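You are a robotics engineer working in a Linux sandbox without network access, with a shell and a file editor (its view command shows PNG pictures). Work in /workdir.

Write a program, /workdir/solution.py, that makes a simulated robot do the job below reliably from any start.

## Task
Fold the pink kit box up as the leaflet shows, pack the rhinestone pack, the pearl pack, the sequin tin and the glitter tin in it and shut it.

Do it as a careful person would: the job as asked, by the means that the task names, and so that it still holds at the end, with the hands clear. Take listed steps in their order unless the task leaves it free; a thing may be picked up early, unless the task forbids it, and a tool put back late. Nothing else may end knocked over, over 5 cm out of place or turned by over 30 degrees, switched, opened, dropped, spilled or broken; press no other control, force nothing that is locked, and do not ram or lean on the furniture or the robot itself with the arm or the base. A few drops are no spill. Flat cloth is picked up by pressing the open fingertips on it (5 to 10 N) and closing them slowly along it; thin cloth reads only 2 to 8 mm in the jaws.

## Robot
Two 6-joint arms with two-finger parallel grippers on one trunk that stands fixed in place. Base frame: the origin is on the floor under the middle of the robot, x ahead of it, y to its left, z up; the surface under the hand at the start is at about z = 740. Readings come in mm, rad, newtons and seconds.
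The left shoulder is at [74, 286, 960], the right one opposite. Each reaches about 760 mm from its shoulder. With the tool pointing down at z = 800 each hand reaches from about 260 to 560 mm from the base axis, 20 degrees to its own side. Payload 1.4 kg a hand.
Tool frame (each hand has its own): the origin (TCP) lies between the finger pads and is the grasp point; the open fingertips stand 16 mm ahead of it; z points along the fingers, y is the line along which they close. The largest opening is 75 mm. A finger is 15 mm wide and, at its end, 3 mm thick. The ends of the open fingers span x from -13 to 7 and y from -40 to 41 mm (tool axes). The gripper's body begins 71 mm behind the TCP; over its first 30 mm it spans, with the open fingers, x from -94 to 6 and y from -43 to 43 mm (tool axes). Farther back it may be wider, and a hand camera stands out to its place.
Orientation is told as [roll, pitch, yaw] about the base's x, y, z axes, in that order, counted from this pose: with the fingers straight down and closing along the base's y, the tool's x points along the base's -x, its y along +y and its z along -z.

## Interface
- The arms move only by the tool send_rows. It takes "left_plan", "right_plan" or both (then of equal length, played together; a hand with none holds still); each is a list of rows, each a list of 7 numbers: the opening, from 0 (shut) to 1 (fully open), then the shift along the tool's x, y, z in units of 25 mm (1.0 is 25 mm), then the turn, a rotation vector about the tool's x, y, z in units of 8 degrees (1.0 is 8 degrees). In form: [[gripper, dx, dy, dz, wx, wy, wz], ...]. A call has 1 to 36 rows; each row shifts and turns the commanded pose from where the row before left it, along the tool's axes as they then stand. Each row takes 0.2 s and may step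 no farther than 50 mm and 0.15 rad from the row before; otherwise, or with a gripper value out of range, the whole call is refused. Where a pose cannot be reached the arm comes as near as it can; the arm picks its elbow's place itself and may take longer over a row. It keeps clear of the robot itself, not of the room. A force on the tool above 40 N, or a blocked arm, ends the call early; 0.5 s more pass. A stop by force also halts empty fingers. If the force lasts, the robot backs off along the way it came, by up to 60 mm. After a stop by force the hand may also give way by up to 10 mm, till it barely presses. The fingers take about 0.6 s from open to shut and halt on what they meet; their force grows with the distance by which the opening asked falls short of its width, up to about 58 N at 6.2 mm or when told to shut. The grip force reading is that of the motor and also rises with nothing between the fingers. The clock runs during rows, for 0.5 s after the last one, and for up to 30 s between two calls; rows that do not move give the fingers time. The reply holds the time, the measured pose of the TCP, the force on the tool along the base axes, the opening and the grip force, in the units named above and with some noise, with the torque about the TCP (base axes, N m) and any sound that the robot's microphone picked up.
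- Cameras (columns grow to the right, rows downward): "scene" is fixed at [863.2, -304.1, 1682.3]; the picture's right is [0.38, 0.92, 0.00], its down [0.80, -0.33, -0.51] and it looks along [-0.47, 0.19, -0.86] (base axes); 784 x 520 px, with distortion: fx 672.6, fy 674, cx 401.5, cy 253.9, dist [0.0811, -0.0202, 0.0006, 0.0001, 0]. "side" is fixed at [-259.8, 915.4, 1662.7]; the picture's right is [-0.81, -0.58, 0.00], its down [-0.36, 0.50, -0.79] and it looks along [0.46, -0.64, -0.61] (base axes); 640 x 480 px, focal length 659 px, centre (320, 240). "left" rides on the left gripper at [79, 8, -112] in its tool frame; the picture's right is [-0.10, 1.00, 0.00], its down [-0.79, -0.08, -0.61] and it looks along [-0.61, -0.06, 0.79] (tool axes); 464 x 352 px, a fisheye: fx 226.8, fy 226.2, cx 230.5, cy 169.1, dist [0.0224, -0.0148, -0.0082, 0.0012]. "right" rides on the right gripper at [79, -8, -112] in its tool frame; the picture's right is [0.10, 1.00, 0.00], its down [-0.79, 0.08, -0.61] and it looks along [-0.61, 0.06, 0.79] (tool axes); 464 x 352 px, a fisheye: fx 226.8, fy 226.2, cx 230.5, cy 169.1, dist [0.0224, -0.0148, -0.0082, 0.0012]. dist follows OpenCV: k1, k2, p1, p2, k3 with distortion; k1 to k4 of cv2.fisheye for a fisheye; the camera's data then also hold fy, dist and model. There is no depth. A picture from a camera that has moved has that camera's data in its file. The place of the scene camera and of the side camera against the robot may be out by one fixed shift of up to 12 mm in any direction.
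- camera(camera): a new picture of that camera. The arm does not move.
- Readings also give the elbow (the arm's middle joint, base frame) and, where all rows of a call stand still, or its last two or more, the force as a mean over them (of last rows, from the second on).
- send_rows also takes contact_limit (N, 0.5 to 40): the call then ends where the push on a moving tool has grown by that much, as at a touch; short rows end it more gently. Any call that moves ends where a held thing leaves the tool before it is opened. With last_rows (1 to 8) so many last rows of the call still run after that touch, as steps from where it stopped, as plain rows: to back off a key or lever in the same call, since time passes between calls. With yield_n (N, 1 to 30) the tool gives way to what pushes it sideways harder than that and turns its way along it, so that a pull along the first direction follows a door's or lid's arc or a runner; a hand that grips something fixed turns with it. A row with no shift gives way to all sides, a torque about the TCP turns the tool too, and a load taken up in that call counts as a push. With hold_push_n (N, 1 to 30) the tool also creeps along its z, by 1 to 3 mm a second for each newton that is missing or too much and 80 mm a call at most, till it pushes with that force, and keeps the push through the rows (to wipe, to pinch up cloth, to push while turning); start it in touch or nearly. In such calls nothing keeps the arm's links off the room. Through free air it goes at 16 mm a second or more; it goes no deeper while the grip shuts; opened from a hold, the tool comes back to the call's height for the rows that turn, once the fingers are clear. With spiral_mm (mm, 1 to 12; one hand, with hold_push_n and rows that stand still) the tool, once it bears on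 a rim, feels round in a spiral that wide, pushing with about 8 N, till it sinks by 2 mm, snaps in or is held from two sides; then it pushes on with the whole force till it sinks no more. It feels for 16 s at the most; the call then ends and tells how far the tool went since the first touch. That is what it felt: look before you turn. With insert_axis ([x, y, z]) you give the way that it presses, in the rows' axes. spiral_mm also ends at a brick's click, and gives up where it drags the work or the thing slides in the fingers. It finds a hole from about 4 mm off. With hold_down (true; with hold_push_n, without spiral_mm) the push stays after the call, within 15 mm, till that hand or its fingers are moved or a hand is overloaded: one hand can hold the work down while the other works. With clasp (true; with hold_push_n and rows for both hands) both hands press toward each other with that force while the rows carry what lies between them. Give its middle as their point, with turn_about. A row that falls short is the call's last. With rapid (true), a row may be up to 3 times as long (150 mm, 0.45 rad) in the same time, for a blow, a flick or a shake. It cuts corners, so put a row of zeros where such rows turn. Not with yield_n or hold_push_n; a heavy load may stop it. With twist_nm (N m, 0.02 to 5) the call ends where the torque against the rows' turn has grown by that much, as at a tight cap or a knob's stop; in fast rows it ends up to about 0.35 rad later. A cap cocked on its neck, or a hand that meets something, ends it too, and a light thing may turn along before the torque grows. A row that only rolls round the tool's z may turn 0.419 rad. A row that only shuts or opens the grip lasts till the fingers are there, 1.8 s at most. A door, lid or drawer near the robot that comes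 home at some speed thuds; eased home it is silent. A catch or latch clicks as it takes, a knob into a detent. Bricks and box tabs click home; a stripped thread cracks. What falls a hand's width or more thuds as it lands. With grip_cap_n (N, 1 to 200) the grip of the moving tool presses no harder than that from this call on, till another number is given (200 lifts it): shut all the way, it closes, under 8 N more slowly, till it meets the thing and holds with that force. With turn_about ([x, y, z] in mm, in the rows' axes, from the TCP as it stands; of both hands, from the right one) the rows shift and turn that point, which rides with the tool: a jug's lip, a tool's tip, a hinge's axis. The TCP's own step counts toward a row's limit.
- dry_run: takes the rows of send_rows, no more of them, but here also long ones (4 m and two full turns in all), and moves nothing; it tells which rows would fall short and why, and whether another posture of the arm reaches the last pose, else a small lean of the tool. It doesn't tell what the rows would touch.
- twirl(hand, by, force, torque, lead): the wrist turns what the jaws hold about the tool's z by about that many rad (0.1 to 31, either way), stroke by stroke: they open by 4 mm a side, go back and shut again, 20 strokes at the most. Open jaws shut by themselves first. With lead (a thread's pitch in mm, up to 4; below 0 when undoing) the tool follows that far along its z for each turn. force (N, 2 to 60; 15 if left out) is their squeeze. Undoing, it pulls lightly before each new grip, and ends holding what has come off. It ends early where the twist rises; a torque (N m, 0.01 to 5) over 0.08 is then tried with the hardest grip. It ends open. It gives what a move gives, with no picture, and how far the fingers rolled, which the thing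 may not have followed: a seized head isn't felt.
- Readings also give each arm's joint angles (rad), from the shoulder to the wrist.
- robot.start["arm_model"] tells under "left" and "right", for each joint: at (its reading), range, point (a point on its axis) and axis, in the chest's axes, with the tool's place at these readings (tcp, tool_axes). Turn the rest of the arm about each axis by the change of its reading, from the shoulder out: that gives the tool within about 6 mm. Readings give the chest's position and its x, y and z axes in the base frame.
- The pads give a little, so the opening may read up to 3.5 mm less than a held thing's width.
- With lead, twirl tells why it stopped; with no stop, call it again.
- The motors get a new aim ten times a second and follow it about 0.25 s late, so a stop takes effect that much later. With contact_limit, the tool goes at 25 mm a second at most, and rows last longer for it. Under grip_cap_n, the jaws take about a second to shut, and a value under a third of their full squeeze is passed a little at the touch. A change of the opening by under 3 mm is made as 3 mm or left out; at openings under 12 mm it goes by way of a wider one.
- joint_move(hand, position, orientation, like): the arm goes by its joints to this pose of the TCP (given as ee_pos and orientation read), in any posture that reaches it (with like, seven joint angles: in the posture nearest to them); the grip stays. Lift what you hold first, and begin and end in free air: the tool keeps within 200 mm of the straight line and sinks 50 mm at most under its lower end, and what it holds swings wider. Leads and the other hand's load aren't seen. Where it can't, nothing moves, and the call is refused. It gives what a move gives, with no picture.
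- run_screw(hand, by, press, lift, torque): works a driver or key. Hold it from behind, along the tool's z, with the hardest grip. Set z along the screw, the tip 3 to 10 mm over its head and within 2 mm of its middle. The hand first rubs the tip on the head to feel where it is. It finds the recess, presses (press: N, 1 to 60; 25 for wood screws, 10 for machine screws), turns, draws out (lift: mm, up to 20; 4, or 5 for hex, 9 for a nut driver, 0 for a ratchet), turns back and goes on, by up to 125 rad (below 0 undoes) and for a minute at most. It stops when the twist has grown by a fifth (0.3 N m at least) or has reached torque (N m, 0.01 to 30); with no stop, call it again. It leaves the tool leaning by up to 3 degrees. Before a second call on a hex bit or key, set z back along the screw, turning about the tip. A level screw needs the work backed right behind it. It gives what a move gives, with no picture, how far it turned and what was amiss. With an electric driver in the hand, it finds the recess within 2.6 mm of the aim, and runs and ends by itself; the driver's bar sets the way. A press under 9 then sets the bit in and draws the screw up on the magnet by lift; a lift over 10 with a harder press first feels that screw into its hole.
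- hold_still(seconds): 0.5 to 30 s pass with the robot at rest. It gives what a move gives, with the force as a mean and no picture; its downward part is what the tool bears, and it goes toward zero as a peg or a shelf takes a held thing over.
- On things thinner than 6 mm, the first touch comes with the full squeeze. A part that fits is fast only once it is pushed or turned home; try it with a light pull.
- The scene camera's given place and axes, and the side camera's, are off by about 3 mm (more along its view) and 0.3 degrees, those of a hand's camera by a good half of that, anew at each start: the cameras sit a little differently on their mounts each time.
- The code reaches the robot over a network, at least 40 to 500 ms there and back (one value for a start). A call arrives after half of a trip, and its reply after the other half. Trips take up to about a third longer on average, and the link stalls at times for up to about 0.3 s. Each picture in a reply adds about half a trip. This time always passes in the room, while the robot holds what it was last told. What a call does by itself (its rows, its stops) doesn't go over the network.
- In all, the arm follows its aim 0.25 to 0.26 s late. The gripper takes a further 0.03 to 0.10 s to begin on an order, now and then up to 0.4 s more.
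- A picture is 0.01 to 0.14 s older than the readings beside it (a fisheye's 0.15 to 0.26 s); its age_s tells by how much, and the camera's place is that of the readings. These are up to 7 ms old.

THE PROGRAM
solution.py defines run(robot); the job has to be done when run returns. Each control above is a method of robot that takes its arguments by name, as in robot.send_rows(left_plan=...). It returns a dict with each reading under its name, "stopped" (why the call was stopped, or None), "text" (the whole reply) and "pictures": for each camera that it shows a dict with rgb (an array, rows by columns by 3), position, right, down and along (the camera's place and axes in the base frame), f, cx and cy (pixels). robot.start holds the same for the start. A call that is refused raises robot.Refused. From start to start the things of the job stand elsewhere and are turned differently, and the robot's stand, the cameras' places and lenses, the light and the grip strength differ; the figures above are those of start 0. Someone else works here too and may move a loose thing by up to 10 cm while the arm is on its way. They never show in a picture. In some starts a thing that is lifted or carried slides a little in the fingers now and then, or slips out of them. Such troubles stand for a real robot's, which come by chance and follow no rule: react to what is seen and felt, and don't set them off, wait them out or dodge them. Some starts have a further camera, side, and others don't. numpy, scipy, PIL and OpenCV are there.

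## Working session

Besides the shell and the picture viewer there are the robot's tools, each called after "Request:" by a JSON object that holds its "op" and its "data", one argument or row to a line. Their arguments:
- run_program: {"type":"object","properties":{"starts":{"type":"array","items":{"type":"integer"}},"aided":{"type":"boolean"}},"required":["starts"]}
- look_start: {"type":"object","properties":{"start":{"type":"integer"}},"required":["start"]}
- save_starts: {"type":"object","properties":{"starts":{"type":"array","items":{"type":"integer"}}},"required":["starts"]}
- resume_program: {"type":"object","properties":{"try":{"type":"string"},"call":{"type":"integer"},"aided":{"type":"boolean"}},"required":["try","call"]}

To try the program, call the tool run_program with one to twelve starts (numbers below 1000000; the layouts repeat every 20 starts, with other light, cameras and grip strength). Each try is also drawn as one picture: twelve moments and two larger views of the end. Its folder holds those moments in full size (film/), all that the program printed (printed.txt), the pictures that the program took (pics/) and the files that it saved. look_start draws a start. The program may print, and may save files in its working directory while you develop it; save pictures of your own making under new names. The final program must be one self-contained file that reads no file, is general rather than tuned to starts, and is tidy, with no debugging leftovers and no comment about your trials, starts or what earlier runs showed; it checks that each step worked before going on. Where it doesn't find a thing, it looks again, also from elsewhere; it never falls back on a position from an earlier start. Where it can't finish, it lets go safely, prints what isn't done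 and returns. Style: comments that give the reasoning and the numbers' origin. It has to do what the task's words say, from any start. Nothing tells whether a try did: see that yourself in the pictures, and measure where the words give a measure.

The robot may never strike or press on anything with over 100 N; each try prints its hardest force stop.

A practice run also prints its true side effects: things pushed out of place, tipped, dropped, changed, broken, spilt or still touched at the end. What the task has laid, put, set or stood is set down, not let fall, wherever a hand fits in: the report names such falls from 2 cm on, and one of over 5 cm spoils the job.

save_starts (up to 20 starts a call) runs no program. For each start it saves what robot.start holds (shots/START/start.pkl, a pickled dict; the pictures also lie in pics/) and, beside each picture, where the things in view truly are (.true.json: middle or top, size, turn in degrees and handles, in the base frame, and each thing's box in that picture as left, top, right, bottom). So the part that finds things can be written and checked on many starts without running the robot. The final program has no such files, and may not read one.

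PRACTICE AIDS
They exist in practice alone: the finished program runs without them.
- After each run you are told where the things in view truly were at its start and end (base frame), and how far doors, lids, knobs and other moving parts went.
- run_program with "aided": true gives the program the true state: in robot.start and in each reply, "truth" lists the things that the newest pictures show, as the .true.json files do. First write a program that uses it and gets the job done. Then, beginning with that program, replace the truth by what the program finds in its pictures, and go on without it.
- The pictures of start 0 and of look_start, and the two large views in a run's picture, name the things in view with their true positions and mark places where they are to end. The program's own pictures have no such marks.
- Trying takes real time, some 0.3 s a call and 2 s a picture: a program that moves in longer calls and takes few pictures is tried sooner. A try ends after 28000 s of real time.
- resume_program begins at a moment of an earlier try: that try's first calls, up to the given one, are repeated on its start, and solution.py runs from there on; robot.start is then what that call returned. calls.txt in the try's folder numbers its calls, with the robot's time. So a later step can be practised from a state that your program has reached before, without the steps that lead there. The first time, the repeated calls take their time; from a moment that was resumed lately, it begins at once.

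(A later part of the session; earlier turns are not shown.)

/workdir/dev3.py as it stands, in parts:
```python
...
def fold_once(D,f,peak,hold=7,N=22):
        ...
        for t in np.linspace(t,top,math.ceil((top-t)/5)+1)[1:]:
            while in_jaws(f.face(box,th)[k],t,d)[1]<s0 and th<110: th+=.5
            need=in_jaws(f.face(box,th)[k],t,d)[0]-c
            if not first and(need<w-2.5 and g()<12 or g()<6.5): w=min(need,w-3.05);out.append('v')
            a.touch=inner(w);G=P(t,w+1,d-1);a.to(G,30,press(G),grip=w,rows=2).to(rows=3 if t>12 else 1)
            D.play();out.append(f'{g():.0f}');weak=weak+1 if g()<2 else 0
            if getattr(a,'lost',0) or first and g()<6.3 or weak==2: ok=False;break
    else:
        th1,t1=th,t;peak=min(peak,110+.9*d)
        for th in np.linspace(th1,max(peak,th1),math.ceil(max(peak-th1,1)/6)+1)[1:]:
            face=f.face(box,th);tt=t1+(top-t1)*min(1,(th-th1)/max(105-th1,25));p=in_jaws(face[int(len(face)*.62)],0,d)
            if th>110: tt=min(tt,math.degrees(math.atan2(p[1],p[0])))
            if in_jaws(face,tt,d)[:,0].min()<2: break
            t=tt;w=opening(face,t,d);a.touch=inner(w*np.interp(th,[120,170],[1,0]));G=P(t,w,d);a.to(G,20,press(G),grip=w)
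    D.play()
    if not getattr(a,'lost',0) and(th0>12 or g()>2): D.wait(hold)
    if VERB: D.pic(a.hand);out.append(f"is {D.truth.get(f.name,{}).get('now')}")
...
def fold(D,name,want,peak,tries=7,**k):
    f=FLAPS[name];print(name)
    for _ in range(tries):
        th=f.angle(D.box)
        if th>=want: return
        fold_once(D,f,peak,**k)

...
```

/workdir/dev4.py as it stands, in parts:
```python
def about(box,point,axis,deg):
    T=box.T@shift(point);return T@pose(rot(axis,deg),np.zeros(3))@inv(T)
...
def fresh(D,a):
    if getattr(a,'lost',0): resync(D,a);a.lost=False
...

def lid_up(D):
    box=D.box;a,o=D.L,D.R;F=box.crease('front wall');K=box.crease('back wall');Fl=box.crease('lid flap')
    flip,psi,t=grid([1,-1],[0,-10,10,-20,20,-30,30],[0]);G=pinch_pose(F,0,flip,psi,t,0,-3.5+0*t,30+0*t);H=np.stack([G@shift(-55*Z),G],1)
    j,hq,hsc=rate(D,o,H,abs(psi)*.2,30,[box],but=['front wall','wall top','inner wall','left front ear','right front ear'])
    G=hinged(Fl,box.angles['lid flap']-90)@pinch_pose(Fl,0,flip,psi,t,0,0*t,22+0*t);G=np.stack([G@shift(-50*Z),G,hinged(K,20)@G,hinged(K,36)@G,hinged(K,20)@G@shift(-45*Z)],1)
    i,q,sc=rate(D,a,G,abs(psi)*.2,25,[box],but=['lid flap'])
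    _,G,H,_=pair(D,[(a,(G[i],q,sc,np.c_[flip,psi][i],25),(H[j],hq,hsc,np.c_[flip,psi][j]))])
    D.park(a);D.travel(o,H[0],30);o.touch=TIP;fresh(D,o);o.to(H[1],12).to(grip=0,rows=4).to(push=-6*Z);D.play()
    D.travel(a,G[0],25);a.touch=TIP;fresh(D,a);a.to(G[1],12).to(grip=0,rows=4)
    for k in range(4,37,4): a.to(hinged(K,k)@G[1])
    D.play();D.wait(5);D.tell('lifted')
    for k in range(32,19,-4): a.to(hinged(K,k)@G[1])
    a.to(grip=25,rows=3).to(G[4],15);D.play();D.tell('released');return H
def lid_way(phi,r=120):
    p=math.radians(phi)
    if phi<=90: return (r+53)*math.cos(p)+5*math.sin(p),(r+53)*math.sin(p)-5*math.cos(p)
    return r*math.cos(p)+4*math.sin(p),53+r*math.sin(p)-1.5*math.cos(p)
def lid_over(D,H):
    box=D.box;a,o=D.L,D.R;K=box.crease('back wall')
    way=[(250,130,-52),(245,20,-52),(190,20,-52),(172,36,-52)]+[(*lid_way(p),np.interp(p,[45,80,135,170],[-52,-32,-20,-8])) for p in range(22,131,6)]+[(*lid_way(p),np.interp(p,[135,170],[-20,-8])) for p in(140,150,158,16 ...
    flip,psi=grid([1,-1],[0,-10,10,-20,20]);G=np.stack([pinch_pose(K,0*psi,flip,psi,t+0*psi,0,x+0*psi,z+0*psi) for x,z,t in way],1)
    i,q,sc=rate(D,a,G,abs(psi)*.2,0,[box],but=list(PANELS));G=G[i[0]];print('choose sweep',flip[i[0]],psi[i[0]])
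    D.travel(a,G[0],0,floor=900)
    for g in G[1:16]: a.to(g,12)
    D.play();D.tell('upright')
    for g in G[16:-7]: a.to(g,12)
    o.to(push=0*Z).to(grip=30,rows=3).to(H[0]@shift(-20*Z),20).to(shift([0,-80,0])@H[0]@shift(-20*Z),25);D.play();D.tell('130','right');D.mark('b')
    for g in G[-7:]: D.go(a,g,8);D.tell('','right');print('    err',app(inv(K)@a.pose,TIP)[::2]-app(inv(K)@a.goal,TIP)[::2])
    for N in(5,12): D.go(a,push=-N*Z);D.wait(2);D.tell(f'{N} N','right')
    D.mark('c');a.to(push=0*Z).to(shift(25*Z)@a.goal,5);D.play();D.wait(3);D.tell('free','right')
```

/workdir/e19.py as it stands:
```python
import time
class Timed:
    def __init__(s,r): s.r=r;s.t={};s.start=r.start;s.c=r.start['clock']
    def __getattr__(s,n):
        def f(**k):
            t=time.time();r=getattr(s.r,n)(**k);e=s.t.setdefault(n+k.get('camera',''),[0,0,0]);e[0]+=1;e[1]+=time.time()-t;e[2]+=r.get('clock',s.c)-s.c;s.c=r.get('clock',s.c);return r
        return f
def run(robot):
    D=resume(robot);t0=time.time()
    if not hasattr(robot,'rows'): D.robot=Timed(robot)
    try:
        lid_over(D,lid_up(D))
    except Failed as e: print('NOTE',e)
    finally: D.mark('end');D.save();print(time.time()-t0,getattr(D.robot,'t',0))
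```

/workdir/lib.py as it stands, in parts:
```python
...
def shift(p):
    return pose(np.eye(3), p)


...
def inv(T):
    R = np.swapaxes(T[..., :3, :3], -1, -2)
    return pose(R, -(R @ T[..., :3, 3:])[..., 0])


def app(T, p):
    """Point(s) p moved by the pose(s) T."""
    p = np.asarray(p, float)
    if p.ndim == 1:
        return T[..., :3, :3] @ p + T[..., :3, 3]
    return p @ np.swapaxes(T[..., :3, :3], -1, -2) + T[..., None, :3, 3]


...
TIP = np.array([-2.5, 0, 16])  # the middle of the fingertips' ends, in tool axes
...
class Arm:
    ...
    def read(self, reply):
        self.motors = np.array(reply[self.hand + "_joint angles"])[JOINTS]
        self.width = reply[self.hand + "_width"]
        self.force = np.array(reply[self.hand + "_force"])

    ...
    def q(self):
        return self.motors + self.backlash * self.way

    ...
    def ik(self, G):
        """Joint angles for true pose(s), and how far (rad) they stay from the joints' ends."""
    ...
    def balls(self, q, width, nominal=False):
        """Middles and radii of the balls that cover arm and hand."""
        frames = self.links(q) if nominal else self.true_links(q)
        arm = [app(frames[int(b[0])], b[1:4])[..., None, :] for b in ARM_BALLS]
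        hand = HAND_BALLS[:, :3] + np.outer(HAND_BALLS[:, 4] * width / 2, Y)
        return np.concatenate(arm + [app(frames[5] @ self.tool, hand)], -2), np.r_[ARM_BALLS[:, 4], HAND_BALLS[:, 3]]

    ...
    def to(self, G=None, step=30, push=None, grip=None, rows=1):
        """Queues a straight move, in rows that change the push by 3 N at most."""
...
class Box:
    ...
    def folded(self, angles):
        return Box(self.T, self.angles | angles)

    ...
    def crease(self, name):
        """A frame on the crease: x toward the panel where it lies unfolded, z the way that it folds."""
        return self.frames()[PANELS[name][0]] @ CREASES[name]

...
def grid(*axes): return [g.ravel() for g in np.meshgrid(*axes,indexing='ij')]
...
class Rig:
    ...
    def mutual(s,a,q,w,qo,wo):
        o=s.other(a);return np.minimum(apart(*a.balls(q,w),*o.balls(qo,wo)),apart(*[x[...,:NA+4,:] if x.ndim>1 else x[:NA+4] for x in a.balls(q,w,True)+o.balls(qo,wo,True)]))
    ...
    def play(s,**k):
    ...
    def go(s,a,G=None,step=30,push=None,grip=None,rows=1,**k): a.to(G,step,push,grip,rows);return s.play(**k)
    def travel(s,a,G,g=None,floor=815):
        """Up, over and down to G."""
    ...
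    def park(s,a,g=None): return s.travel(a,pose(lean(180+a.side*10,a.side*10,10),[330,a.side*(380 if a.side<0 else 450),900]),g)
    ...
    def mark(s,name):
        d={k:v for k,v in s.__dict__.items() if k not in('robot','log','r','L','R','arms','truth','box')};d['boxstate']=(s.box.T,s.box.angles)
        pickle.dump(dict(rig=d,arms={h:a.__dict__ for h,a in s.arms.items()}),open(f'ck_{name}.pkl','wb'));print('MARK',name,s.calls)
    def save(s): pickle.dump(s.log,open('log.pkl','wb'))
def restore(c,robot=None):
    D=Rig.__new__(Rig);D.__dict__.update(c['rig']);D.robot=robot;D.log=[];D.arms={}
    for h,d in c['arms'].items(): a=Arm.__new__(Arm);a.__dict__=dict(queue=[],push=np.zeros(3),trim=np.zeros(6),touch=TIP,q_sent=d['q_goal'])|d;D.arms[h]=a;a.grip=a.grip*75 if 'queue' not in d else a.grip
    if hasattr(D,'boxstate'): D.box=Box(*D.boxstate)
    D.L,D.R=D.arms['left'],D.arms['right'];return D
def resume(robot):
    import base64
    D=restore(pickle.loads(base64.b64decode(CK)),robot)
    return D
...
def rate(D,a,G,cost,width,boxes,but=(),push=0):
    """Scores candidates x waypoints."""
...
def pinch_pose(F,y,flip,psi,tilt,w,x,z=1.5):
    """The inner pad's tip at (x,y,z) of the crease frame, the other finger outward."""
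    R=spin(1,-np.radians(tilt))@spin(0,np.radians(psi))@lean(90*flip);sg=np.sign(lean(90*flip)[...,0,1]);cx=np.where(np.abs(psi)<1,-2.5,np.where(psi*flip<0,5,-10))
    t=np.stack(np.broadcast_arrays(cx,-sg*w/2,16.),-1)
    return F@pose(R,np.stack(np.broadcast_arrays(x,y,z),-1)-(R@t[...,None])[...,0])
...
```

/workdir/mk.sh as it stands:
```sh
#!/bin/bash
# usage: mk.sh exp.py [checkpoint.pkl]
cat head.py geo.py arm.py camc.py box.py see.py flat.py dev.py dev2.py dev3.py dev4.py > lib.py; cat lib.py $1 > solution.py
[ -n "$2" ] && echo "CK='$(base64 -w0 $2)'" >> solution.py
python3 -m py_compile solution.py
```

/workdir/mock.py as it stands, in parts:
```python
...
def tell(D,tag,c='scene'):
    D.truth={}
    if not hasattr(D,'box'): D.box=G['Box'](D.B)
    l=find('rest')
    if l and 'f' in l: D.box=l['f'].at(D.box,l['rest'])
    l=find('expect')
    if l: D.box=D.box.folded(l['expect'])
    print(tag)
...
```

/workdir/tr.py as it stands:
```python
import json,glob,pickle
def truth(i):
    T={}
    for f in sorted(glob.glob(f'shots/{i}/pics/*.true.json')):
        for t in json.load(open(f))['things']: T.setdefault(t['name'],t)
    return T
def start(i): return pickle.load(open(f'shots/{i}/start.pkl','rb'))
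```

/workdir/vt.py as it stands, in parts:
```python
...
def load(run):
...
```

Request:
{"op": "resume_program", "data": {
  "try": "037_start10",
  "call": 642,
  "aided": true
}}

```text
start 10: the program ran to its end; ended at 1391 s after 39 calls; force stops 0; side effects: none; picture: runs/038_start10/film.png
truly, at the start (base frame, mm): pink kit box middle [385.0, 65.0, 750.0], turned -1.0 degrees; rhinestone pack middle [365.0, -179.0, 758.0], turned 112.0 degrees; pink kit box inside top [385.0, 67.0, 752.0], turned -1.0 degrees; pearl pack middle [265.0, -118.0, 758.0], turned -83.0 degrees; sequin tin middle [279.0, -210.0, 758.0], turned -78.0 degrees; glitter tin middle [260.0, -299.0, 758.0], turned 15.0 degrees; pink kit box left side middle [277.0, 67.0, 750.0], turned to -0.0 degrees (shut 90.0, open 0.0); pink kit box left front ear middle [275.0, -46.0, 750.0], turned to -0.0 degrees (shut 90.0, open 0.0); pink kit box front wall middle [383.0, -48.0, 750.0], turned to -0.0 degrees (shut 90.0, open 0.0); teal project board middle [385.0, 67.0, 744.0], turned -91.0 degrees; pink kit box wall top middle [383.0, -78.0, 750.0], turned to -0.0 degrees (shut 90.0, open 0.0); pink kit box left back ear middle [278.0, 179.0, 750.0], turned to 0.0 degrees (shut 90.0, open 0.0); pink kit box inner wall middle [382.0, -107.0, 750.0], turned to -0.0 degrees (shut 90.0, open 0.0); pink kit box back wall middle [386.0, 179.0, 750.0], turned to -0.0 degrees (shut 90.0, open 0.0); pink kit box right side middle [493.0, 64.0, 750.0], turned to -0.0 degrees (shut 90.0, open 0.0); pink kit box right front ear middle [491.0, -49.0, 750.0], turned to -0.0 degrees (shut 90.0, open 0.0)
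truly, at the end (base frame, mm): pink kit box middle [392.0, 64.0, 750.0], turned 2.0 degrees; rhinestone pack middle [365.0, -179.0, 758.0], turned 112.0 degrees; pink kit box inside top [392.0, 65.0, 752.0], turned 2.0 degrees; pearl pack middle [245.0, -117.0, 758.0], turned -88.0 degrees; sequin tin middle [279.0, -210.0, 758.0], turned -78.0 degrees; glitter tin middle [260.0, -299.0, 758.0], turned 15.0 degrees; pink kit box wall top middle [395.0, -20.0, 804.0], turned to 80.8 degrees (shut 90.0, open 0.0); pink kit box inner wall middle [395.0, -16.0, 778.0], turned to 98.3 degrees (shut 90.0, open 0.0); pink kit box front wall middle [395.0, -23.0, 777.0], turned to 89.5 degrees (shut 90.0, open 0.0); pink kit box right front ear middle [447.0, -18.0, 777.0], turned to 89.6 degrees (shut 90.0, open 0.0); teal project board middle [385.0, 67.0, 744.0], turned -91.0 degrees; pink kit box left side middle [310.0, 61.0, 777.0], turned to 88.9 degrees (shut 90.0, open 0.0); pink kit box right side middle [474.0, 67.0, 777.0], turned to 89.4 degrees (shut 90.0, open 0.0); pink kit box left back ear middle [337.0, 144.0, 778.0], turned to 91.7 degrees (shut 90.0, open 0.0); pink kit box right back ear middle [442.0, 149.0, 777.0], turned to 89.9 degrees (shut 90.0, open 0.0); pink kit box back wall middle [388.0, 177.0, 753.0], turned to 4.4 degrees (shut 90.0, open 0.0)
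truly, parts that move: pink kit box left side turns from 90 (shut) to 0 (open) degrees: -0 at the start, -0 to 89.4 on the way, 88.9 at the end; pink kit box left front ear turns from 90 (shut) to 0 (open) degrees: -0 at the start, -0 to -0 on the way, -0 at the end; pink kit box front wall turns from 90 (shut) to 0 (open) degrees: -0 at the start, -0 to 90.4 on the way, 89.5 at the end; pink kit box wall top turns from 90 (shut) to 0 (open) degrees: -0 at the start, -0 to 82 on the way, 80.8 at the end; pink kit box left back ear turns from 90 (shut) to 0 (open) degrees: 0 at the start, 0 to 92 on the way, 91.7 at the end; pink kit box inner wall turns from 90 (shut) to 0 (open) degrees: -0 at the start, -0 to 98.7 on the way, 98.3 at the end; pink kit box back wall turns from 90 (shut) to 0 (open) degrees: -0 at the start, -0.2 to 4.4 on the way, 4.4 at the end; pink kit box right side turns from 90 (shut) to 0 (open) degrees: -0 at the start, -0 to 89.8 on the way, 89.4 at the end
   choose left pushes [1 0] hold [-1  0] clear 74 score 0.1
   resync None [ 0.8  1.7 -0.3]
lifted (392 64 2) tilt 1 wt=81.9 lf=89.9 iw=98.6 fw=90.4 rfe=90.0 l=12.9 llw=76.2 rlw=86.5 ls=88.9
released (392 64 2) wt=81.8 iw=98.6 fw=89.9 rfe=89.6 ls=88.9 rs=89.4 lf=91.7 l=-3.1 llw=76.2
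choose sweep 1 -20
upright (392 64 2) wt=81.8 iw=98.7 fw=90.0 rfe=89.6 ls=88.9 rs=89.4 lbe=91.7 rbe=89.9 bw=4.4
130 (392 64 2) wt=80.8 fw=89.5 iw=98.3 rfe=89.6 ls=88.9 lbe=91.7 rbe=89.9 rs=89.4 bw=4.4
MARK b 658
 (392 64 2) wt=80.8 fw=89.5 iw=98.3 rfe=89.6 ls=88.9 rs=89.4 lbe=91.7 rbe=89.9 bw=4.4
    err [ 0.2 -1.2]
 (392 64 2) wt=80.8 fw=89.5 iw=98.3 ls=88.9 rs=89.4 rfe=89.6 lbe=91.7 rbe=89.9 bw=4.4
    err [-0.1 -1.1]
 (392 64 2) wt=80.8 iw=98.3 fw=89.5 rfe=89.6 ls=88.9 rs=89.4 lbe=91.7 rbe=89.9 bw=4.4
    err [-1.1 -0.7]
 (392 64 2) wt=80.8 iw=98.3 fw=89.5 rfe=89.6 ls=88.9 rs=89.4 lbe=91.7 rbe=89.9 bw=4.4
    err [ 1.1 -0.5]
 (392 64 2) wt=80.8 iw=98.3 fw=89.5 rfe=89.6 ls=88.9 rs=89.4 lbe=91.7 rbe=89.9 bw=4.4
    err [ 1.4 -0.4]
 (392 64 2) wt=80.8 iw=98.3 fw=89.5 rfe=89.6 ls=88.9 rs=89.4 lbe=91.7 rbe=89.9 bw=4.4
    err [ 0.4 -1.5]
 (392 64 2) wt=80.8 iw=98.3 fw=89.5 rfe=89.6 ls=88.9 rs=89.4 lbe=91.7 rbe=89.9 bw=4.4
    err [ 0.8 -1.5]
5 N (392 64 2) wt=80.8 iw=98.3 fw=89.5 ls=88.9 rfe=89.6 rs=89.4 lbe=91.7 rbe=89.9 bw=4.4
12 N (392 64 2) ls=88.9 iw=98.3 wt=80.8 fw=89.5 lbe=91.7 rs=89.4 rfe=89.6 rbe=89.9 bw=4.4
MARK c 678
free (392 64 2) wt=80.8 iw=98.3 fw=89.5 rfe=89.6 ls=88.9 rs=89.4 lbe=91.7 rbe=89.9 bw=4.4
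MARK end 681
76.49410700798035 <function Robot.__getattr__.<locals>.call at 0x7f812f19bf60>
```

```bash
cd /workdir
python3 - <<'E'
s=open('dev4.py').read()
a=s.index("def lid_up");b=s.index("def lid_way")
s=s[:a]+'''def lid_up(D):
    box=D.box;a,o=D.L,D.R;F=box.crease('front wall');up=about(box,[0,-88,-1.5],X,13)
    flip,psi,t=grid([1,-1],[0,-10,10,-20,20,-30,30],[0]);G=pinch_pose(F,0,flip,psi,t,0,-3.5+0*t,30+0*t);H=np.stack([G@shift(-55*Z),G,up@G],1)
    j,hq,hsc=rate(D,o,H,abs(psi)*.2,30,[box],but=['front wall','wall top','inner wall','left front ear','right front ear','base']);H=H[j[0]]
    D.park(a);D.travel(o,H[0],30);o.touch=TIP;fresh(D,o);o.to(H[1],12).to(grip=0,rows=4).to(H[2],4);D.play();D.tell('tilted');return H
'''+s[b:]
s=s.replace("way=[(250,130,-52),(245,20,-52),(190,20,-52),(172,36,-52)]","way=[(255,130,-52),(250,22,-52),(195,22,-52),(180,40,-52)]")
s=s.replace("    for g in G[1:16]: a.to(g,12)\n","    a.to(G[1],15).to(G[2],10);D.play();D.tell('under');o.to(H[1],4).to(push=-6*Z);a.to(G[3],5);D.play();D.tell('down')\n    for g in G[4:16]: a.to(g,12)\n").replace("D.travel(a,G[0],0,floor=900)","D.travel(a,G[0],0,floor=900);fresh(D,a)")
open('dev4.py','w').write(s)
E
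sed -i "s/if not hasattr(robot,'rows'): D.robot/if 'mock' not in __import__('os').getcwd(): D.robot/" e19.py
./mk.sh e19.py runs/037_start10/ck_a.pkl && W=100 python3 mock.py 10
```

```text
mock ok
choose sweep 1 -20
```

Request:
{"op": "resume_program", "data": {
  "try": "037_start10",
  "call": 642,
  "aided": true
}}

```text
start 10: the program ran to its end; ended at 1378 s after 37 calls; force stops 0; side effects: kit box lid is still touched; picture: runs/039_start10/film.png
truly, at the start (base frame, mm): pink kit box middle [385.0, 65.0, 750.0], turned -1.0 degrees; rhinestone pack middle [365.0, -179.0, 758.0], turned 112.0 degrees; pink kit box inside top [385.0, 67.0, 752.0], turned -1.0 degrees; pearl pack middle [265.0, -118.0, 758.0], turned -83.0 degrees; sequin tin middle [279.0, -210.0, 758.0], turned -78.0 degrees; glitter tin middle [260.0, -299.0, 758.0], turned 15.0 degrees; pink kit box left side middle [277.0, 67.0, 750.0], turned to -0.0 degrees (shut 90.0, open 0.0); pink kit box left front ear middle [275.0, -46.0, 750.0], turned to -0.0 degrees (shut 90.0, open 0.0); pink kit box front wall middle [383.0, -48.0, 750.0], turned to -0.0 degrees (shut 90.0, open 0.0); teal project board middle [385.0, 67.0, 744.0], turned -91.0 degrees; pink kit box wall top middle [383.0, -78.0, 750.0], turned to -0.0 degrees (shut 90.0, open 0.0); pink kit box left back ear middle [278.0, 179.0, 750.0], turned to 0.0 degrees (shut 90.0, open 0.0); pink kit box inner wall middle [382.0, -107.0, 750.0], turned to -0.0 degrees (shut 90.0, open 0.0); pink kit box back wall middle [386.0, 179.0, 750.0], turned to -0.0 degrees (shut 90.0, open 0.0); pink kit box right side middle [493.0, 64.0, 750.0], turned to -0.0 degrees (shut 90.0, open 0.0); pink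 kit box right front ear middle [491.0, -49.0, 750.0], turned to -0.0 degrees (shut 90.0, open 0.0)
truly, at the end (base frame, mm): pink kit box middle [418.0, -86.0, 773.0], turned 3.0 degrees; rhinestone pack middle [368.0, -200.0, 758.0], turned 93.0 degrees; pink kit box inside top [418.0, -85.0, 775.0], turned 3.0 degrees; pearl pack middle [245.0, -117.0, 758.0], turned -88.0 degrees; sequin tin middle [279.0, -210.0, 758.0], turned -78.0 degrees; glitter tin middle [260.0, -299.0, 758.0], turned 15.0 degrees; pink kit box back wall middle [414.0, -1.0, 822.0], turned to 71.3 degrees (shut 90.0, open 0.0); pink kit box left back ear middle [362.0, -16.0, 820.0], turned to 91.5 degrees (shut 90.0, open 0.0); pink kit box right back ear middle [467.0, -11.0, 820.0], turned to 90.0 degrees (shut 90.0, open 0.0); pink kit box lid middle [414.0, 0.0, 930.0], turned to 4.1 degrees (shut 90.0, open 0.0); pink kit box left side middle [336.0, -97.0, 799.0], turned to 88.8 degrees (shut 90.0, open 0.0); pink kit box wall top middle [422.0, -181.0, 803.0], turned to 80.9 degrees (shut 90.0, open 0.0); teal project board middle [385.0, 67.0, 744.0], turned -91.0 degrees; pink kit box inner wall middle [422.0, -170.0, 779.0], turned to 98.3 degrees (shut 90.0, open 0.0); pink kit box left lid wing middle [333.0, -24.0, 933.0], turned to 76.2 degrees (shut 90.0, open 0.0); pink kit box left front ear middle [369.0, -176.0, 777.0], turned to 89.6 degrees (shut 90.0, open 0.0)
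truly, parts that move: pink kit box left side turns from 90 (shut) to 0 (open) degrees: -0 at the start, -0 to 88.9 on the way, 88.8 at the end; pink kit box left front ear turns from 90 (shut) to 0 (open) degrees: -0 at the start, -0 to 89.6 on the way, 89.6 at the end; pink kit box front wall turns from 90 (shut) to 0 (open) degrees: -0 at the start, -0 to 90.5 on the way, 89.5 at the end; pink kit box wall top turns from 90 (shut) to 0 (open) degrees: -0 at the start, -0 to 81.9 on the way, 80.9 at the end; pink kit box left back ear turns from 90 (shut) to 0 (open) degrees: 0 at the start, 0 to 91.7 on the way, 91.5 at the end; pink kit box inner wall turns from 90 (shut) to 0 (open) degrees: -0 at the start, -0 to 99.6 on the way, 98.3 at the end; pink kit box back wall turns from 90 (shut) to 0 (open) degrees: -0 at the start, -0 to 90.5 on the way, 71.3 at the end; pink kit box right side turns from 90 (shut) to 0 (open) degrees: -0 at the start, -0 to 89.4 on the way, 89.4 at the end
   resync None [0.2 2.1 0. ]
tilted (392 60 3) tilt 12 wt=80.9 iw=99.5 fw=89.6 ls=88.8 rs=89.4 lf=93.4 lbe=91.7 rbe=89.9 llw=76.2
choose sweep 1 -20
under (392 60 3) tilt 12 wt=80.9 iw=99.6 fw=89.6 lf=93.4 ls=88.8 llw=76.2 rlw=86.5 rs=89.4
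down (397 56 2) wt=81.8 iw=98.6 fw=90.5 lf=93.4 l=10.4 llw=76.2 rlw=86.5 ls=88.9 rs=89.4
upright (397 56 2) wt=81.9 iw=98.6 fw=90.4 lf=93.4 l=10.8 llw=76.2 rlw=86.5 ls=88.9 rs=89.4
130 (409 -57 6) l=5.9 lf=93.3 wt=80.9 llw=76.2 rlw=86.5 iw=98.3 fw=89.5 ls=88.9 bw=74.0 rs=89.4
MARK b 656
 (409 -57 7) l=6.7 lf=93.3 wt=80.9 rlw=86.5 llw=76.2 iw=98.3 fw=89.5 ls=88.9 bw=78.3 lbe=91.6
    err [-0.7  2.8]
 (409 -57 7) l=5.9 lf=93.3 wt=80.9 rlw=86.5 llw=76.2 iw=98.3 fw=89.5 ls=88.9 bw=84.5 lbe=91.6
    err [-5.7 21.3]
 (409 -58 7) l=7.4 wt=80.9 llw=76.2 bw=88.6 rlw=86.5 iw=98.3 lbe=91.6 fw=89.5 lfe=89.6 lf=93.3
    err [ 1.3 -0.3]
 (408 -58 7) l=7.8 bw=90.5 wt=80.9 llw=76.2 lbe=91.6 rbe=90.0 rlw=86.5 iw=98.3 fw=89.5
    err [3.6 0.4]
 (409 -59 7) l=10.7 bw=90.5 wt=80.9 lbe=91.6 rbe=90.0 llw=76.2 iw=98.3 rlw=86.5 fw=89.5
    err [3.9 0.5]
 (410 -63 8) l=10.7 bw=90.5 lbe=91.6 rbe=90.0 wt=80.9 iw=98.3 llw=76.2 rlw=86.5 fw=89.5
    err [2.3 0.7]
 (410 -66 7) bw=90.5 l=10.5 lbe=91.5 rbe=90.0 wt=80.9 iw=98.3 llw=76.2 fw=89.5 lfe=89.6
    err [2.7 0.8]
5 N (410 -69 7) bw=90.5 lbe=91.5 rbe=90.0 wt=80.9 l=7.1 iw=98.3 llw=76.2 fw=89.5 lfe=89.6
TEXT ['the left forearm leant on something, up to 5 N']
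12 N (410 -69 7) bw=89.5 lbe=91.5 rbe=90.0 wt=80.9 l=8.0 iw=98.3 llw=76.2 fw=89.5 lfe=89.6
MARK c 676
TEXT ['the left forearm leant on something, up to 6 N']
free (418 -86 3) tilt 15 bw=71.3 lbe=91.5 rbe=90.0 l=4.1 ls=88.8 wt=80.9 iw=98.3 llw=76.2 lfe=89.6
MARK end 679
72.02143287658691 {'send_rows': [18, 53.370532274246216, 44.09999999999968], 'joint_move': [1, 0.35399556159973145, 0.8000000000001819], 'camerascene': [4, 3.7124440670013428, 0.0], 'cameraright': [11, 7.435415029525757, 0.0], 'hold_still': [3, 6.6916632652282715, 8.700000000000045]}
```

```bash
cd /workdir
python3 - <<'E'
s=open('dev4.py').read()
s=s.replace("    o.to(push=0*Z).to(grip=30,rows=3).to(H[0]@shift(-20*Z),20).to(shift([0,-80,0])@H[0]@shift(-20*Z),25);D.play()","    D.play();D.tell('held','right');o.to(push=0*Z).to(grip=24,rows=3).to(H[1]@shift(-48*Z),20).to(shift([0,-110,0])@H[1]@shift(-48*Z),25);D.play()")
s=s.replace("D.tell('under');","").replace("D.play();D.tell('upright')","D.play()")
open('dev4.py','w').write(s)
E
./mk.sh e19.py runs/037_start10/ck_a.pkl && W=100 python3 mock.py 10
```

```text
mock ok
choose sweep 1 -20
```

Request:
{"op": "resume_program", "data": {
  "try": "037_start10",
  "call": 642,
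  "aided": true
}}

```text
start 10: the program ran to its end; ended at 1357 s after 13 calls; force stops 0; side effects: kit box front is still touched; kit box inner is still touched; kit box lid is still touched; picture: runs/040_start10/film.png
truly, at the start (base frame, mm): pink kit box middle [385.0, 65.0, 750.0], turned -1.0 degrees; rhinestone pack middle [365.0, -179.0, 758.0], turned 112.0 degrees; pink kit box inside top [385.0, 67.0, 752.0], turned -1.0 degrees; pearl pack middle [265.0, -118.0, 758.0], turned -83.0 degrees; sequin tin middle [279.0, -210.0, 758.0], turned -78.0 degrees; glitter tin middle [260.0, -299.0, 758.0], turned 15.0 degrees; pink kit box left side middle [277.0, 67.0, 750.0], turned to -0.0 degrees (shut 90.0, open 0.0); pink kit box left front ear middle [275.0, -46.0, 750.0], turned to -0.0 degrees (shut 90.0, open 0.0); pink kit box front wall middle [383.0, -48.0, 750.0], turned to -0.0 degrees (shut 90.0, open 0.0); teal project board middle [385.0, 67.0, 744.0], turned -91.0 degrees; pink kit box wall top middle [383.0, -78.0, 750.0], turned to -0.0 degrees (shut 90.0, open 0.0); pink kit box left back ear middle [278.0, 179.0, 750.0], turned to 0.0 degrees (shut 90.0, open 0.0); pink kit box inner wall middle [382.0, -107.0, 750.0], turned to -0.0 degrees (shut 90.0, open 0.0); pink kit box back wall middle [386.0, 179.0, 750.0], turned to -0.0 degrees (shut 90.0, open 0.0); pink kit box right side middle [493.0, 64.0, 750.0], turned to -0.0 degrees (shut 90.0, open 0.0); pink kit box right front ear middle [491.0, -49.0, 750.0], turned to -0.0 degrees (shut 90.0, open 0.0)
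truly, at the end (base frame, mm): pink kit box middle [398.0, 57.0, 750.0], turned 2.0 degrees; rhinestone pack middle [365.0, -179.0, 758.0], turned 112.0 degrees; pink kit box inside top [398.0, 58.0, 752.0], turned 2.0 degrees; pearl pack middle [245.0, -117.0, 758.0], turned -88.0 degrees; sequin tin middle [279.0, -210.0, 758.0], turned -78.0 degrees; glitter tin middle [260.0, -299.0, 758.0], turned 15.0 degrees; pink kit box wall top middle [401.0, -26.0, 804.0], turned to 82.0 degrees (shut 90.0, open 0.0); pink kit box inner wall middle [401.0, -23.0, 778.0], turned to 98.5 degrees (shut 90.0, open 0.0); pink kit box front wall middle [401.0, -30.0, 777.0], turned to 90.4 degrees (shut 90.0, open 0.0); pink kit box lid middle [397.0, 91.0, 867.0], turned to 38.4 degrees (shut 90.0, open 0.0); pink kit box left front ear middle [349.0, -29.0, 778.0], turned to 90.0 degrees (shut 90.0, open 0.0); pink kit box lid flap middle [399.0, 24.0, 916.0], turned to 93.3 degrees (shut 90.0, open 0.0); pink kit box left lid wing middle [316.0, 71.0, 857.0], turned to 76.2 degrees (shut 90.0, open 0.0); pink kit box right lid wing middle [476.0, 76.0, 857.0], turned to 86.5 degrees (shut 90.0, open 0.0); teal project board middle [385.0, 67.0, 744.0], turned -91.0 degrees; pink kit box left side middle [316.0, 53.0, 777.0], turned to 88.9 degrees (shut 90.0, open 0.0)
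truly, parts that move: pink kit box left side turns from 90 (shut) to 0 (open) degrees: -0 at the start, -0 to 88.9 on the way, 88.9 at the end; pink kit box left front ear turns from 90 (shut) to 0 (open) degrees: -0 at the start, -0 to 90 on the way, 90 at the end; pink kit box front wall turns from 90 (shut) to 0 (open) degrees: -0 at the start, -0 to 90.5 on the way, 90.4 at the end; pink kit box wall top turns from 90 (shut) to 0 (open) degrees: -0 at the start, -0 to 82 on the way, 82 at the end; pink kit box left back ear turns from 90 (shut) to 0 (open) degrees: 0 at the start, 0 to 91.7 on the way, 91.7 at the end; pink kit box inner wall turns from 90 (shut) to 0 (open) degrees: -0 at the start, -0 to 99.5 on the way, 98.5 at the end; pink kit box back wall turns from 90 (shut) to 0 (open) degrees: -0 at the start, -0 to -0 on the way, -0 at the end; pink kit box right side turns from 90 (shut) to 0 (open) degrees: -0 at the start, -0 to 89.4 on the way, 89.4 at the end
   resync None [ 0.5  2.  -0.7]
tilted (394 57 2) tilt 11 wt=81.0 iw=99.4 fw=89.6 ls=88.8 rs=89.4 lf=93.4 lbe=91.7 rbe=89.9 llw=76.2
choose sweep 1 -20
down (398 56 2) wt=82.0 iw=98.5 fw=90.5 lf=93.4 l=10.8 llw=76.2 rlw=86.5 ls=88.9 rs=89.4
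held (398 57 2) wt=82.0 iw=98.5 fw=90.4 l=38.4 lfe=90.0 lf=93.3 llw=76.2 rlw=86.5 ls=88.9
STOP None [('right', 'row 1 (row 1: the arm would meet the other arm; short by 8.0 mm and 0.017 rad)')]
NOTE short
MARK end 655
31.096736192703247 {'send_rows': [9, 28.492022037506104, 32.0], 'joint_move': [1, 0.3177826404571533, 0.7000000000000455], 'camerascene': [2, 1.4312891960144043, 0.0], 'cameraright': [1, 0.5708229541778564, 0.0]}
```

```bash
cd /workdir && python3 - <<'E'
s=open('dev4.py').read()
s=s.replace("np.interp(p,[45,80,135,170],[-52,-32,-20,-8])","np.interp(p,[45,80],[-52,-42])").replace("np.interp(p,[135,170],[-20,-8])","np.interp(p,[130,165],[-42,-20])")
s=s.replace(".to(H[1]@shift(-48*Z),20).to(shift([0,-110,0])@H[1]@shift(-48*Z),25)",".to(H[1]@shift(-34*Z),20).to(shift([0,-110,10])@H[1]@shift(-34*Z),25)")
s=s.replace("G=G[i[0]];print('choose sweep',flip[i[0]],psi[i[0]])","G=G[i[0]];print('choose sweep',flip[i[0]],psi[i[0]],D.mutual(a,q[0][:-7],0,o.ik(H[1])[0],30).min())")
open('dev4.py','w').write(s)
E
./mk.sh e19.py runs/037_start10/ck_a.pkl && W=100 python3 mock.py 10
```

```text
mock ok
choose sweep 1 -20 59.731677008908136
```

Request:
{"op": "resume_program", "data": {
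  "try": "037_start10",
  "call": 642,
  "aided": true
}}

```text
start 10: the program ran to its end; ended at 1381 s after 37 calls; force stops 1, the hardest at 42 N; side effects: kit box lid is still touched; picture: runs/041_start10/film.png
truly, at the start (base frame, mm): pink kit box middle [385.0, 65.0, 750.0], turned -1.0 degrees; rhinestone pack middle [365.0, -179.0, 758.0], turned 112.0 degrees; pink kit box inside top [385.0, 67.0, 752.0], turned -1.0 degrees; pearl pack middle [265.0, -118.0, 758.0], turned -83.0 degrees; sequin tin middle [279.0, -210.0, 758.0], turned -78.0 degrees; glitter tin middle [260.0, -299.0, 758.0], turned 15.0 degrees; pink kit box left side middle [277.0, 67.0, 750.0], turned to -0.0 degrees (shut 90.0, open 0.0); pink kit box left front ear middle [275.0, -46.0, 750.0], turned to -0.0 degrees (shut 90.0, open 0.0); pink kit box front wall middle [383.0, -48.0, 750.0], turned to -0.0 degrees (shut 90.0, open 0.0); teal project board middle [385.0, 67.0, 744.0], turned -91.0 degrees; pink kit box wall top middle [383.0, -78.0, 750.0], turned to -0.0 degrees (shut 90.0, open 0.0); pink kit box left back ear middle [278.0, 179.0, 750.0], turned to 0.0 degrees (shut 90.0, open 0.0); pink kit box inner wall middle [382.0, -107.0, 750.0], turned to -0.0 degrees (shut 90.0, open 0.0); pink kit box back wall middle [386.0, 179.0, 750.0], turned to -0.0 degrees (shut 90.0, open 0.0); pink kit box right side middle [493.0, 64.0, 750.0], turned to -0.0 degrees (shut 90.0, open 0.0); pink kit box right front ear middle [491.0, -49.0, 750.0], turned to -0.0 degrees (shut 90.0, open 0.0)
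truly, at the end (base frame, mm): pink kit box middle [432.0, -68.0, 760.0], turned 4.0 degrees; rhinestone pack middle [365.0, -188.0, 758.0], turned 102.0 degrees; pink kit box inside top [432.0, -66.0, 762.0], turned 4.0 degrees; pearl pack middle [245.0, -118.0, 758.0], turned -88.0 degrees; sequin tin middle [279.0, -211.0, 758.0], turned -78.0 degrees; glitter tin middle [260.0, -299.0, 758.0], turned 15.0 degrees; pink kit box lid middle [426.0, 22.0, 902.0], turned to 24.0 degrees (shut 90.0, open 0.0); pink kit box wall top middle [439.0, -157.0, 804.0], turned to 81.0 degrees (shut 90.0, open 0.0); pink kit box left lid wing middle [344.0, -4.0, 903.0], turned to 72.7 degrees (shut 90.0, open 0.0); pink kit box inner wall middle [438.0, -150.0, 779.0], turned to 98.1 degrees (shut 90.0, open 0.0); pink kit box lid flap middle [428.0, -10.0, 985.0], turned to 77.0 degrees (shut 90.0, open 0.0); pink kit box front wall middle [439.0, -157.0, 777.0], turned to 89.5 degrees (shut 90.0, open 0.0); pink kit box left side middle [351.0, -77.0, 787.0], turned to 88.6 degrees (shut 90.0, open 0.0); pink kit box right lid wing middle [506.0, 7.0, 903.0], turned to 86.5 degrees (shut 90.0, open 0.0); pink kit box back wall middle [426.0, 25.0, 796.0], turned to 67.0 degrees (shut 90.0, open 0.0); pink kit box left back ear middle [374.0, 6.0, 797.0], turned to 92.7 degrees (shut 90.0, open 0.0)
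truly, parts that move: pink kit box left side turns from 90 (shut) to 0 (open) degrees: -0 at the start, -0 to 88.9 on the way, 88.6 at the end; pink kit box left front ear turns from 90 (shut) to 0 (open) degrees: -0 at the start, -0 to 90 on the way, 89.6 at the end; pink kit box front wall turns from 90 (shut) to 0 (open) degrees: -0 at the start, -0 to 90.5 on the way, 89.5 at the end; pink kit box wall top turns from 90 (shut) to 0 (open) degrees: -0 at the start, -0 to 82.1 on the way, 81 at the end; pink kit box left back ear turns from 90 (shut) to 0 (open) degrees: 0 at the start, 0 to 101.4 on the way, 92.7 at the end; pink kit box inner wall turns from 90 (shut) to 0 (open) degrees: -0 at the start, -0 to 99.4 on the way, 98.1 at the end; pink kit box back wall turns from 90 (shut) to 0 (open) degrees: -0 at the start, -0 to 90.9 on the way, 67 at the end; pink kit box right side turns from 90 (shut) to 0 (open) degrees: -0 at the start, -0 to 89.4 on the way, 89.4 at the end
   resync None [0.6 0.8 0.5]
tilted (392 57 2) tilt 12 wt=81.1 iw=99.4 fw=89.6 ls=88.8 rs=89.4 lf=93.4 lbe=91.7 rbe=89.9 llw=76.2
choose sweep 1 -20 52.42215483591691
down (396 56 2) wt=82.1 iw=98.3 fw=90.5 lf=93.4 l=10.6 llw=76.2 rlw=86.5 ls=88.9 rs=89.4
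held (396 56 2) wt=82.1 iw=98.3 fw=90.4 l=38.5 lfe=90.0 lf=93.4 llw=76.2 rlw=86.5 ls=88.9
130 (397 53 2) l=37.5 lf=76.4 llw=76.2 rlw=86.5 wt=81.1 fw=89.5 iw=98.0 bw=90.5 lbe=91.7 rbe=90.1
MARK b 656
 (400 40 2) l=40.1 lf=76.5 llw=75.1 wt=81.1 rlw=86.5 fw=89.5 iw=98.0 bw=90.5 lbe=91.6 ls=88.7
    err [0.7 8.3]
 (408 24 1) l=40.3 lf=76.5 wt=81.1 llw=74.7 fw=89.5 iw=98.0 rlw=86.5 bw=90.5 lbe=91.6 ls=88.5
    err [-3.4 24.6]
 (414 12 1) l=40.4 lf=76.5 wt=81.1 fw=89.5 iw=98.0 llw=74.5 rlw=86.5 bw=90.6 lbe=92.5 ls=88.4
    err [-7.4 38.4]
 (414 12 1) l=40.4 lf=76.5 wt=81.1 fw=89.5 iw=98.0 llw=74.3 rlw=86.5 bw=90.7 lbe=94.2 ls=88.3
    err [-3.8 49.7]
 (414 12 1) l=40.4 lf=76.5 wt=81.1 fw=89.5 iw=98.0 llw=74.2 rlw=86.5 bw=90.8 lbe=97.5 ls=88.3
    err [-1.4 57. ]
 (414 12 1) l=40.3 lf=76.5 wt=81.1 fw=89.5 iw=98.0 llw=74.2 rlw=86.5 bw=90.9 lbe=101.4 ls=88.3
    err [ 0.2 66.3]
STOP stopped in row 2 (left hand): the force on the tool passed its limit at 42  []
 (413 4 1) l=37.7 lf=76.6 wt=81.0 fw=89.5 iw=98.1 llw=74.4 rlw=86.5 bw=90.6 lbe=96.0 ls=88.5
    err [0. 0.]
5 N (414 3 1) l=40.1 wt=81.0 lf=76.7 fw=89.5 llw=74.1 iw=98.1 rlw=86.5 bw=90.6 lbe=94.2 rbe=94.1
12 N (414 3 1) l=39.8 wt=81.0 llw=72.6 fw=89.5 iw=98.1 bw=90.6 lbe=94.2 rlw=86.5 rbe=94.0 lf=77.0
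MARK c 676
free (432 -68 4) tilt 7 l=24.0 wt=81.0 llw=72.7 iw=98.1 lf=77.0 fw=89.5 ls=88.6 rlw=86.5 bw=67.0 lbe=92.7
MARK end 679
54.916643381118774 {'send_rows': [19, 40.784552812576294, 47.200000000000045], 'joint_move': [1, 0.36707639694213867, 0.7999999999999545], 'camerascene': [2, 1.3991849422454834, 0.0], 'cameraright': [12, 5.729611158370972, 0.0], 'hold_still': [3, 6.280138731002808, 8.700000000000045]}
```

```bash
cd /workdir
python3 - <<'E'
s=open('dev4.py').read()
a=s.index("def lid_up");b=s.index("def lid_way")
s=s[:a]+'''def lid_up(D):
    box=D.box;a,o=D.L,D.R;up=about(box,[0,-88,-1.5],X,14);out=[];late=[box.folded({'back wall':90,'lid':t}) for t in(30,45,58)]
    for name in('left side','right side'):
        F=box.crease(name);sg=np.sign(F[:3,1]@box.T[:3,1]);v,flip,psi=grid([-20,-35,-50],[1,-1],[25,35,45]);G=pinch_pose(F,v*sg,flip,psi*sg,0*v,0,0*v,28+0*v);H=np.stack([G@shift(-60*Z),G,up@G],1)
        j,q,sc=rate(D,o,H,(v+20)*-.1+abs(psi-40)*.1,20,[box],but=[name,'base'])
        for k,qq,c in zip(j,q,sc):
            room=min(b.room(*o.balls(qq[:2],20),but=[name,'base']).min() for b in late);out.append((c+max(0,15-room),H[k],(name,v[k],flip[k],psi[k],round(room))))
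    _,H,info=min(out,key=lambda x:x[0]);print('choose',info)
    D.park(a);D.travel(o,H[0],20);o.touch=TIP;fresh(D,o);o.to(H[1],12).to(grip=0,rows=4).to(H[2],4);D.play();D.tell('tilted');return H
'''+s[b:]
s=s.replace("for p in range(22,131,6)","for p in range(22,143,6)").replace("for p in(140,150,158,164,170,175,180)","for p in(150,156,161,165,170,175,180)").replace("np.interp(p,[130,165],[-42,-20])","np.interp(p,[140,165],[-42,-25])")
s=s.replace("o.to(push=0*Z).to(grip=24,rows=3).to(H[1]@shift(-34*Z),20).to(shift([0,-110,10])@H[1]@shift(-34*Z),25)","o.to(push=0*Z).to(grip=16,rows=3).to(H[1]@shift(-90*Z),20)")
s=s.replace("    for g in G[-7:]: D.go(a,g,8);D.tell('','right');print('    err',app(inv(K)@a.pose,TIP)[::2]-app(inv(K)@a.goal,TIP)[::2])","""    for g in G[-7:]:
        D.go(a,g,8);D.tell('','right');e=app(inv(K)@a.pose,TIP)[::2]-app(inv(K)@a.goal,TIP)[::2];print('    err',e)
        if e[1]>12: break""")
open('dev4.py','w').write(s)
s=open('dev3.py').read()
s=s.replace("peak=min(peak,110+.9*d)","peak=min(peak,110+1.25*d)")
open('dev3.py','w').write(s)
E
cat > e19.py <<'E'
def run(robot):
    D=resume(robot)
    try:
        fold(D,'left lid wing',85,152,2);fold(D,'lid flap',101,178,2);D.mark('a')
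        lid_over(D,lid_up(D))
    except Failed as e: print('NOTE',e)
    finally: D.mark('end');D.save()
E
./mk.sh e19.py runs/037_start10/ck_a.pkl && W=100 python3 mock.py 10
```

```text
mock ok
  choose l -10 -1 0 32 settle [ 0.  0. -0.] [ 0.  0. -0.] 
is None aim 152 d 56 w 33 N 22 -> 91.7 drift 0
  choose l 0 1 -12 32 settle [ 0.  0. -0.] [ 0.  0. -0.] 
is None aim 178 d 58 w 33 N 22 -> 108.5 drift 0
choose ('right side', np.int64(-20), np.int64(-1), np.int64(45), -16)
choose sweep 1 -20 32.14217784913471
```

```bash
cd /workdir && cat > t1.py <<'E'
exec(open('lib.py').read())
D=restore(pickle.load(open('runs/037_start10/ck_a.pkl','rb')));box=D.box.folded({'left lid wing':88,'lid flap':103});o=D.R
for name in('left side','right side'):
  F=box.crease(name);sg=np.sign(F[:3,1]@box.T[:3,1])
  for flip in(1,-1):
    for v,psi in((-20,45),(-50,35),(-50,45),(-62,40)):
        G=pinch_pose(F,v*sg,flip,psi*sg,0,0,0,28);q,sp=o.ik(G)
        print(name,flip,v,psi,G[:3,2]*10,'spare %.2f'%sp,'room %d'%D.room(o,q,20),[round(float(box.folded({'back wall':90,'lid':t}).room(*o.balls(q,10),but=[name,'base']))) for t in(0,30,40,45,52,58)])
E
python3 t1.py
```

```text
left side 1 -20 45 [-0.2  7.1 -7.1] spare 0.79 room 51 [23, -14, -18, -16, -14, -16]
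left side 1 -50 35 [-0.2  5.7 -8.2] spare 0.86 room 63 [11, -9, -14, -15, -14, -14]
left side 1 -50 45 [-0.2  7.1 -7.1] spare 0.70 room 51 [5, 5, -11, -10, -12, -14]
left side 1 -62 40 [-0.2  6.4 -7.7] spare 0.74 room 61 [-3, -3, -11, -11, -9, -10]
left side -1 -20 45 [-0.2  7.1 -7.1] spare -0.40 room 16 [-9, -9, -9, -9, -9, -9]
left side -1 -50 35 [-0.2  5.7 -8.2] spare -0.30 room 35 [-6, -6, -6, -6, -6, -6]
left side -1 -50 45 [-0.2  7.1 -7.1] spare -0.32 room 16 [-7, -7, -7, -7, -7, -7]
left side -1 -62 40 [-0.2  6.4 -7.7] spare -0.27 room 25 [-7, -7, -7, -7, -7, -7]
right side 1 -20 45 [-0.2  7.1 -7.1] spare -0.13 room 16 [-9, -9, -9, -9, -9, -9]
right side 1 -50 35 [-0.2  5.7 -8.2] spare -0.04 room 35 [-6, -6, -6, -6, -6, -6]
right side 1 -50 45 [-0.2  7.1 -7.1] spare -0.05 room 16 [-7, -7, -7, -7, -7, -7]
right side 1 -62 40 [-0.2  6.4 -7.7] spare -0.01 room 25 [-7, -7, -7, -7, -7, -7]
right side -1 -20 45 [-0.2  7.1 -7.1] spare 0.95 room 51 [23, -14, -17, -16, -14, -17]
right side -1 -50 35 [-0.2  5.7 -8.2] spare 1.08 room 63 [11, -9, -14, -16, -13, -14]
right side -1 -50 45 [-0.2  7.1 -7.1] spare 0.93 room 51 [5, 5, -11, -10, -12, -14]
right side -1 -62 40 [-0.2  6.4 -7.7] spare 1.00 room 61 [-3, -3, -11, -11, -9, -10]
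```

```bash
cd /workdir && python3 - <<'E'
s=open('dev4.py').read()
a=s.index("def lid_up");b=s.index("def lid_way")
s=s[:a]+'''def lid_up(D):
    box=D.box;a,o=D.L,D.R;F=box.crease('front wall');up=about(box,[0,-88,-1.5],X,13)
    flip,psi,t=grid([1,-1],[0,-10,10,-20,20,-30,30],[0]);G=pinch_pose(F,0,flip,psi,t,0,-3.5+0*t,30+0*t);P=pinch_pose(F,0,flip,psi,t-35,10,-5+0*t,55+0*t)
    H=np.stack([G@shift(-45*Z),G,up@G,shift(18*Z)@P,P],1)
    j,hq,hsc=rate(D,o,H,abs(psi)*.2,20,[box],but=['front wall','wall top','inner wall','left front ear','right front ear','base']);H=H[j[0]]
    D.park(a);D.travel(o,H[0],30);o.touch=TIP;fresh(D,o);o.to(H[1],12).to(grip=0,rows=4).to(H[2],4);D.play();D.tell('tilted');return H
'''+s[b:]
s=s.replace("o.to(H[1],4).to(push=-6*Z);a.to(G[3],5);D.play();","o.to(H[1],4).to(grip=24,rows=3).to(H[0],15).to(H[3],15,grip=10).to(H[4],4,-3*Z).to(push=-15*Z);D.play();a.to(G[3],5);D.play();")
s=s.replace("o.to(push=0*Z).to(grip=16,rows=3).to(H[1]@shift(-90*Z),20)","o.to(push=0*Z).to(shift([0,-15,10])@H[4],8).to(shift([0,-70,30])@H[4],20)")
s=s.replace("o.ik(H[1])[0],30)","o.ik(H[4])[0],30)")
open('dev4.py','w').write(s)
E
./mk.sh e19.py runs/037_start10/ck_a.pkl && W=100 python3 mock.py 10
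```

```text
mock ok
  choose l -10 -1 0 32 settle [ 0.  0. -0.] [ 0.  0. -0.] 
is None aim 152 d 56 w 33 N 22 -> 91.7 drift 0
  choose l 0 1 -12 32 settle [ 0.  0. -0.] [ 0.  0. -0.] 
is None aim 178 d 58 w 33 N 22 -> 108.5 drift 0
choose sweep 1 -20 87.8331114455799
```

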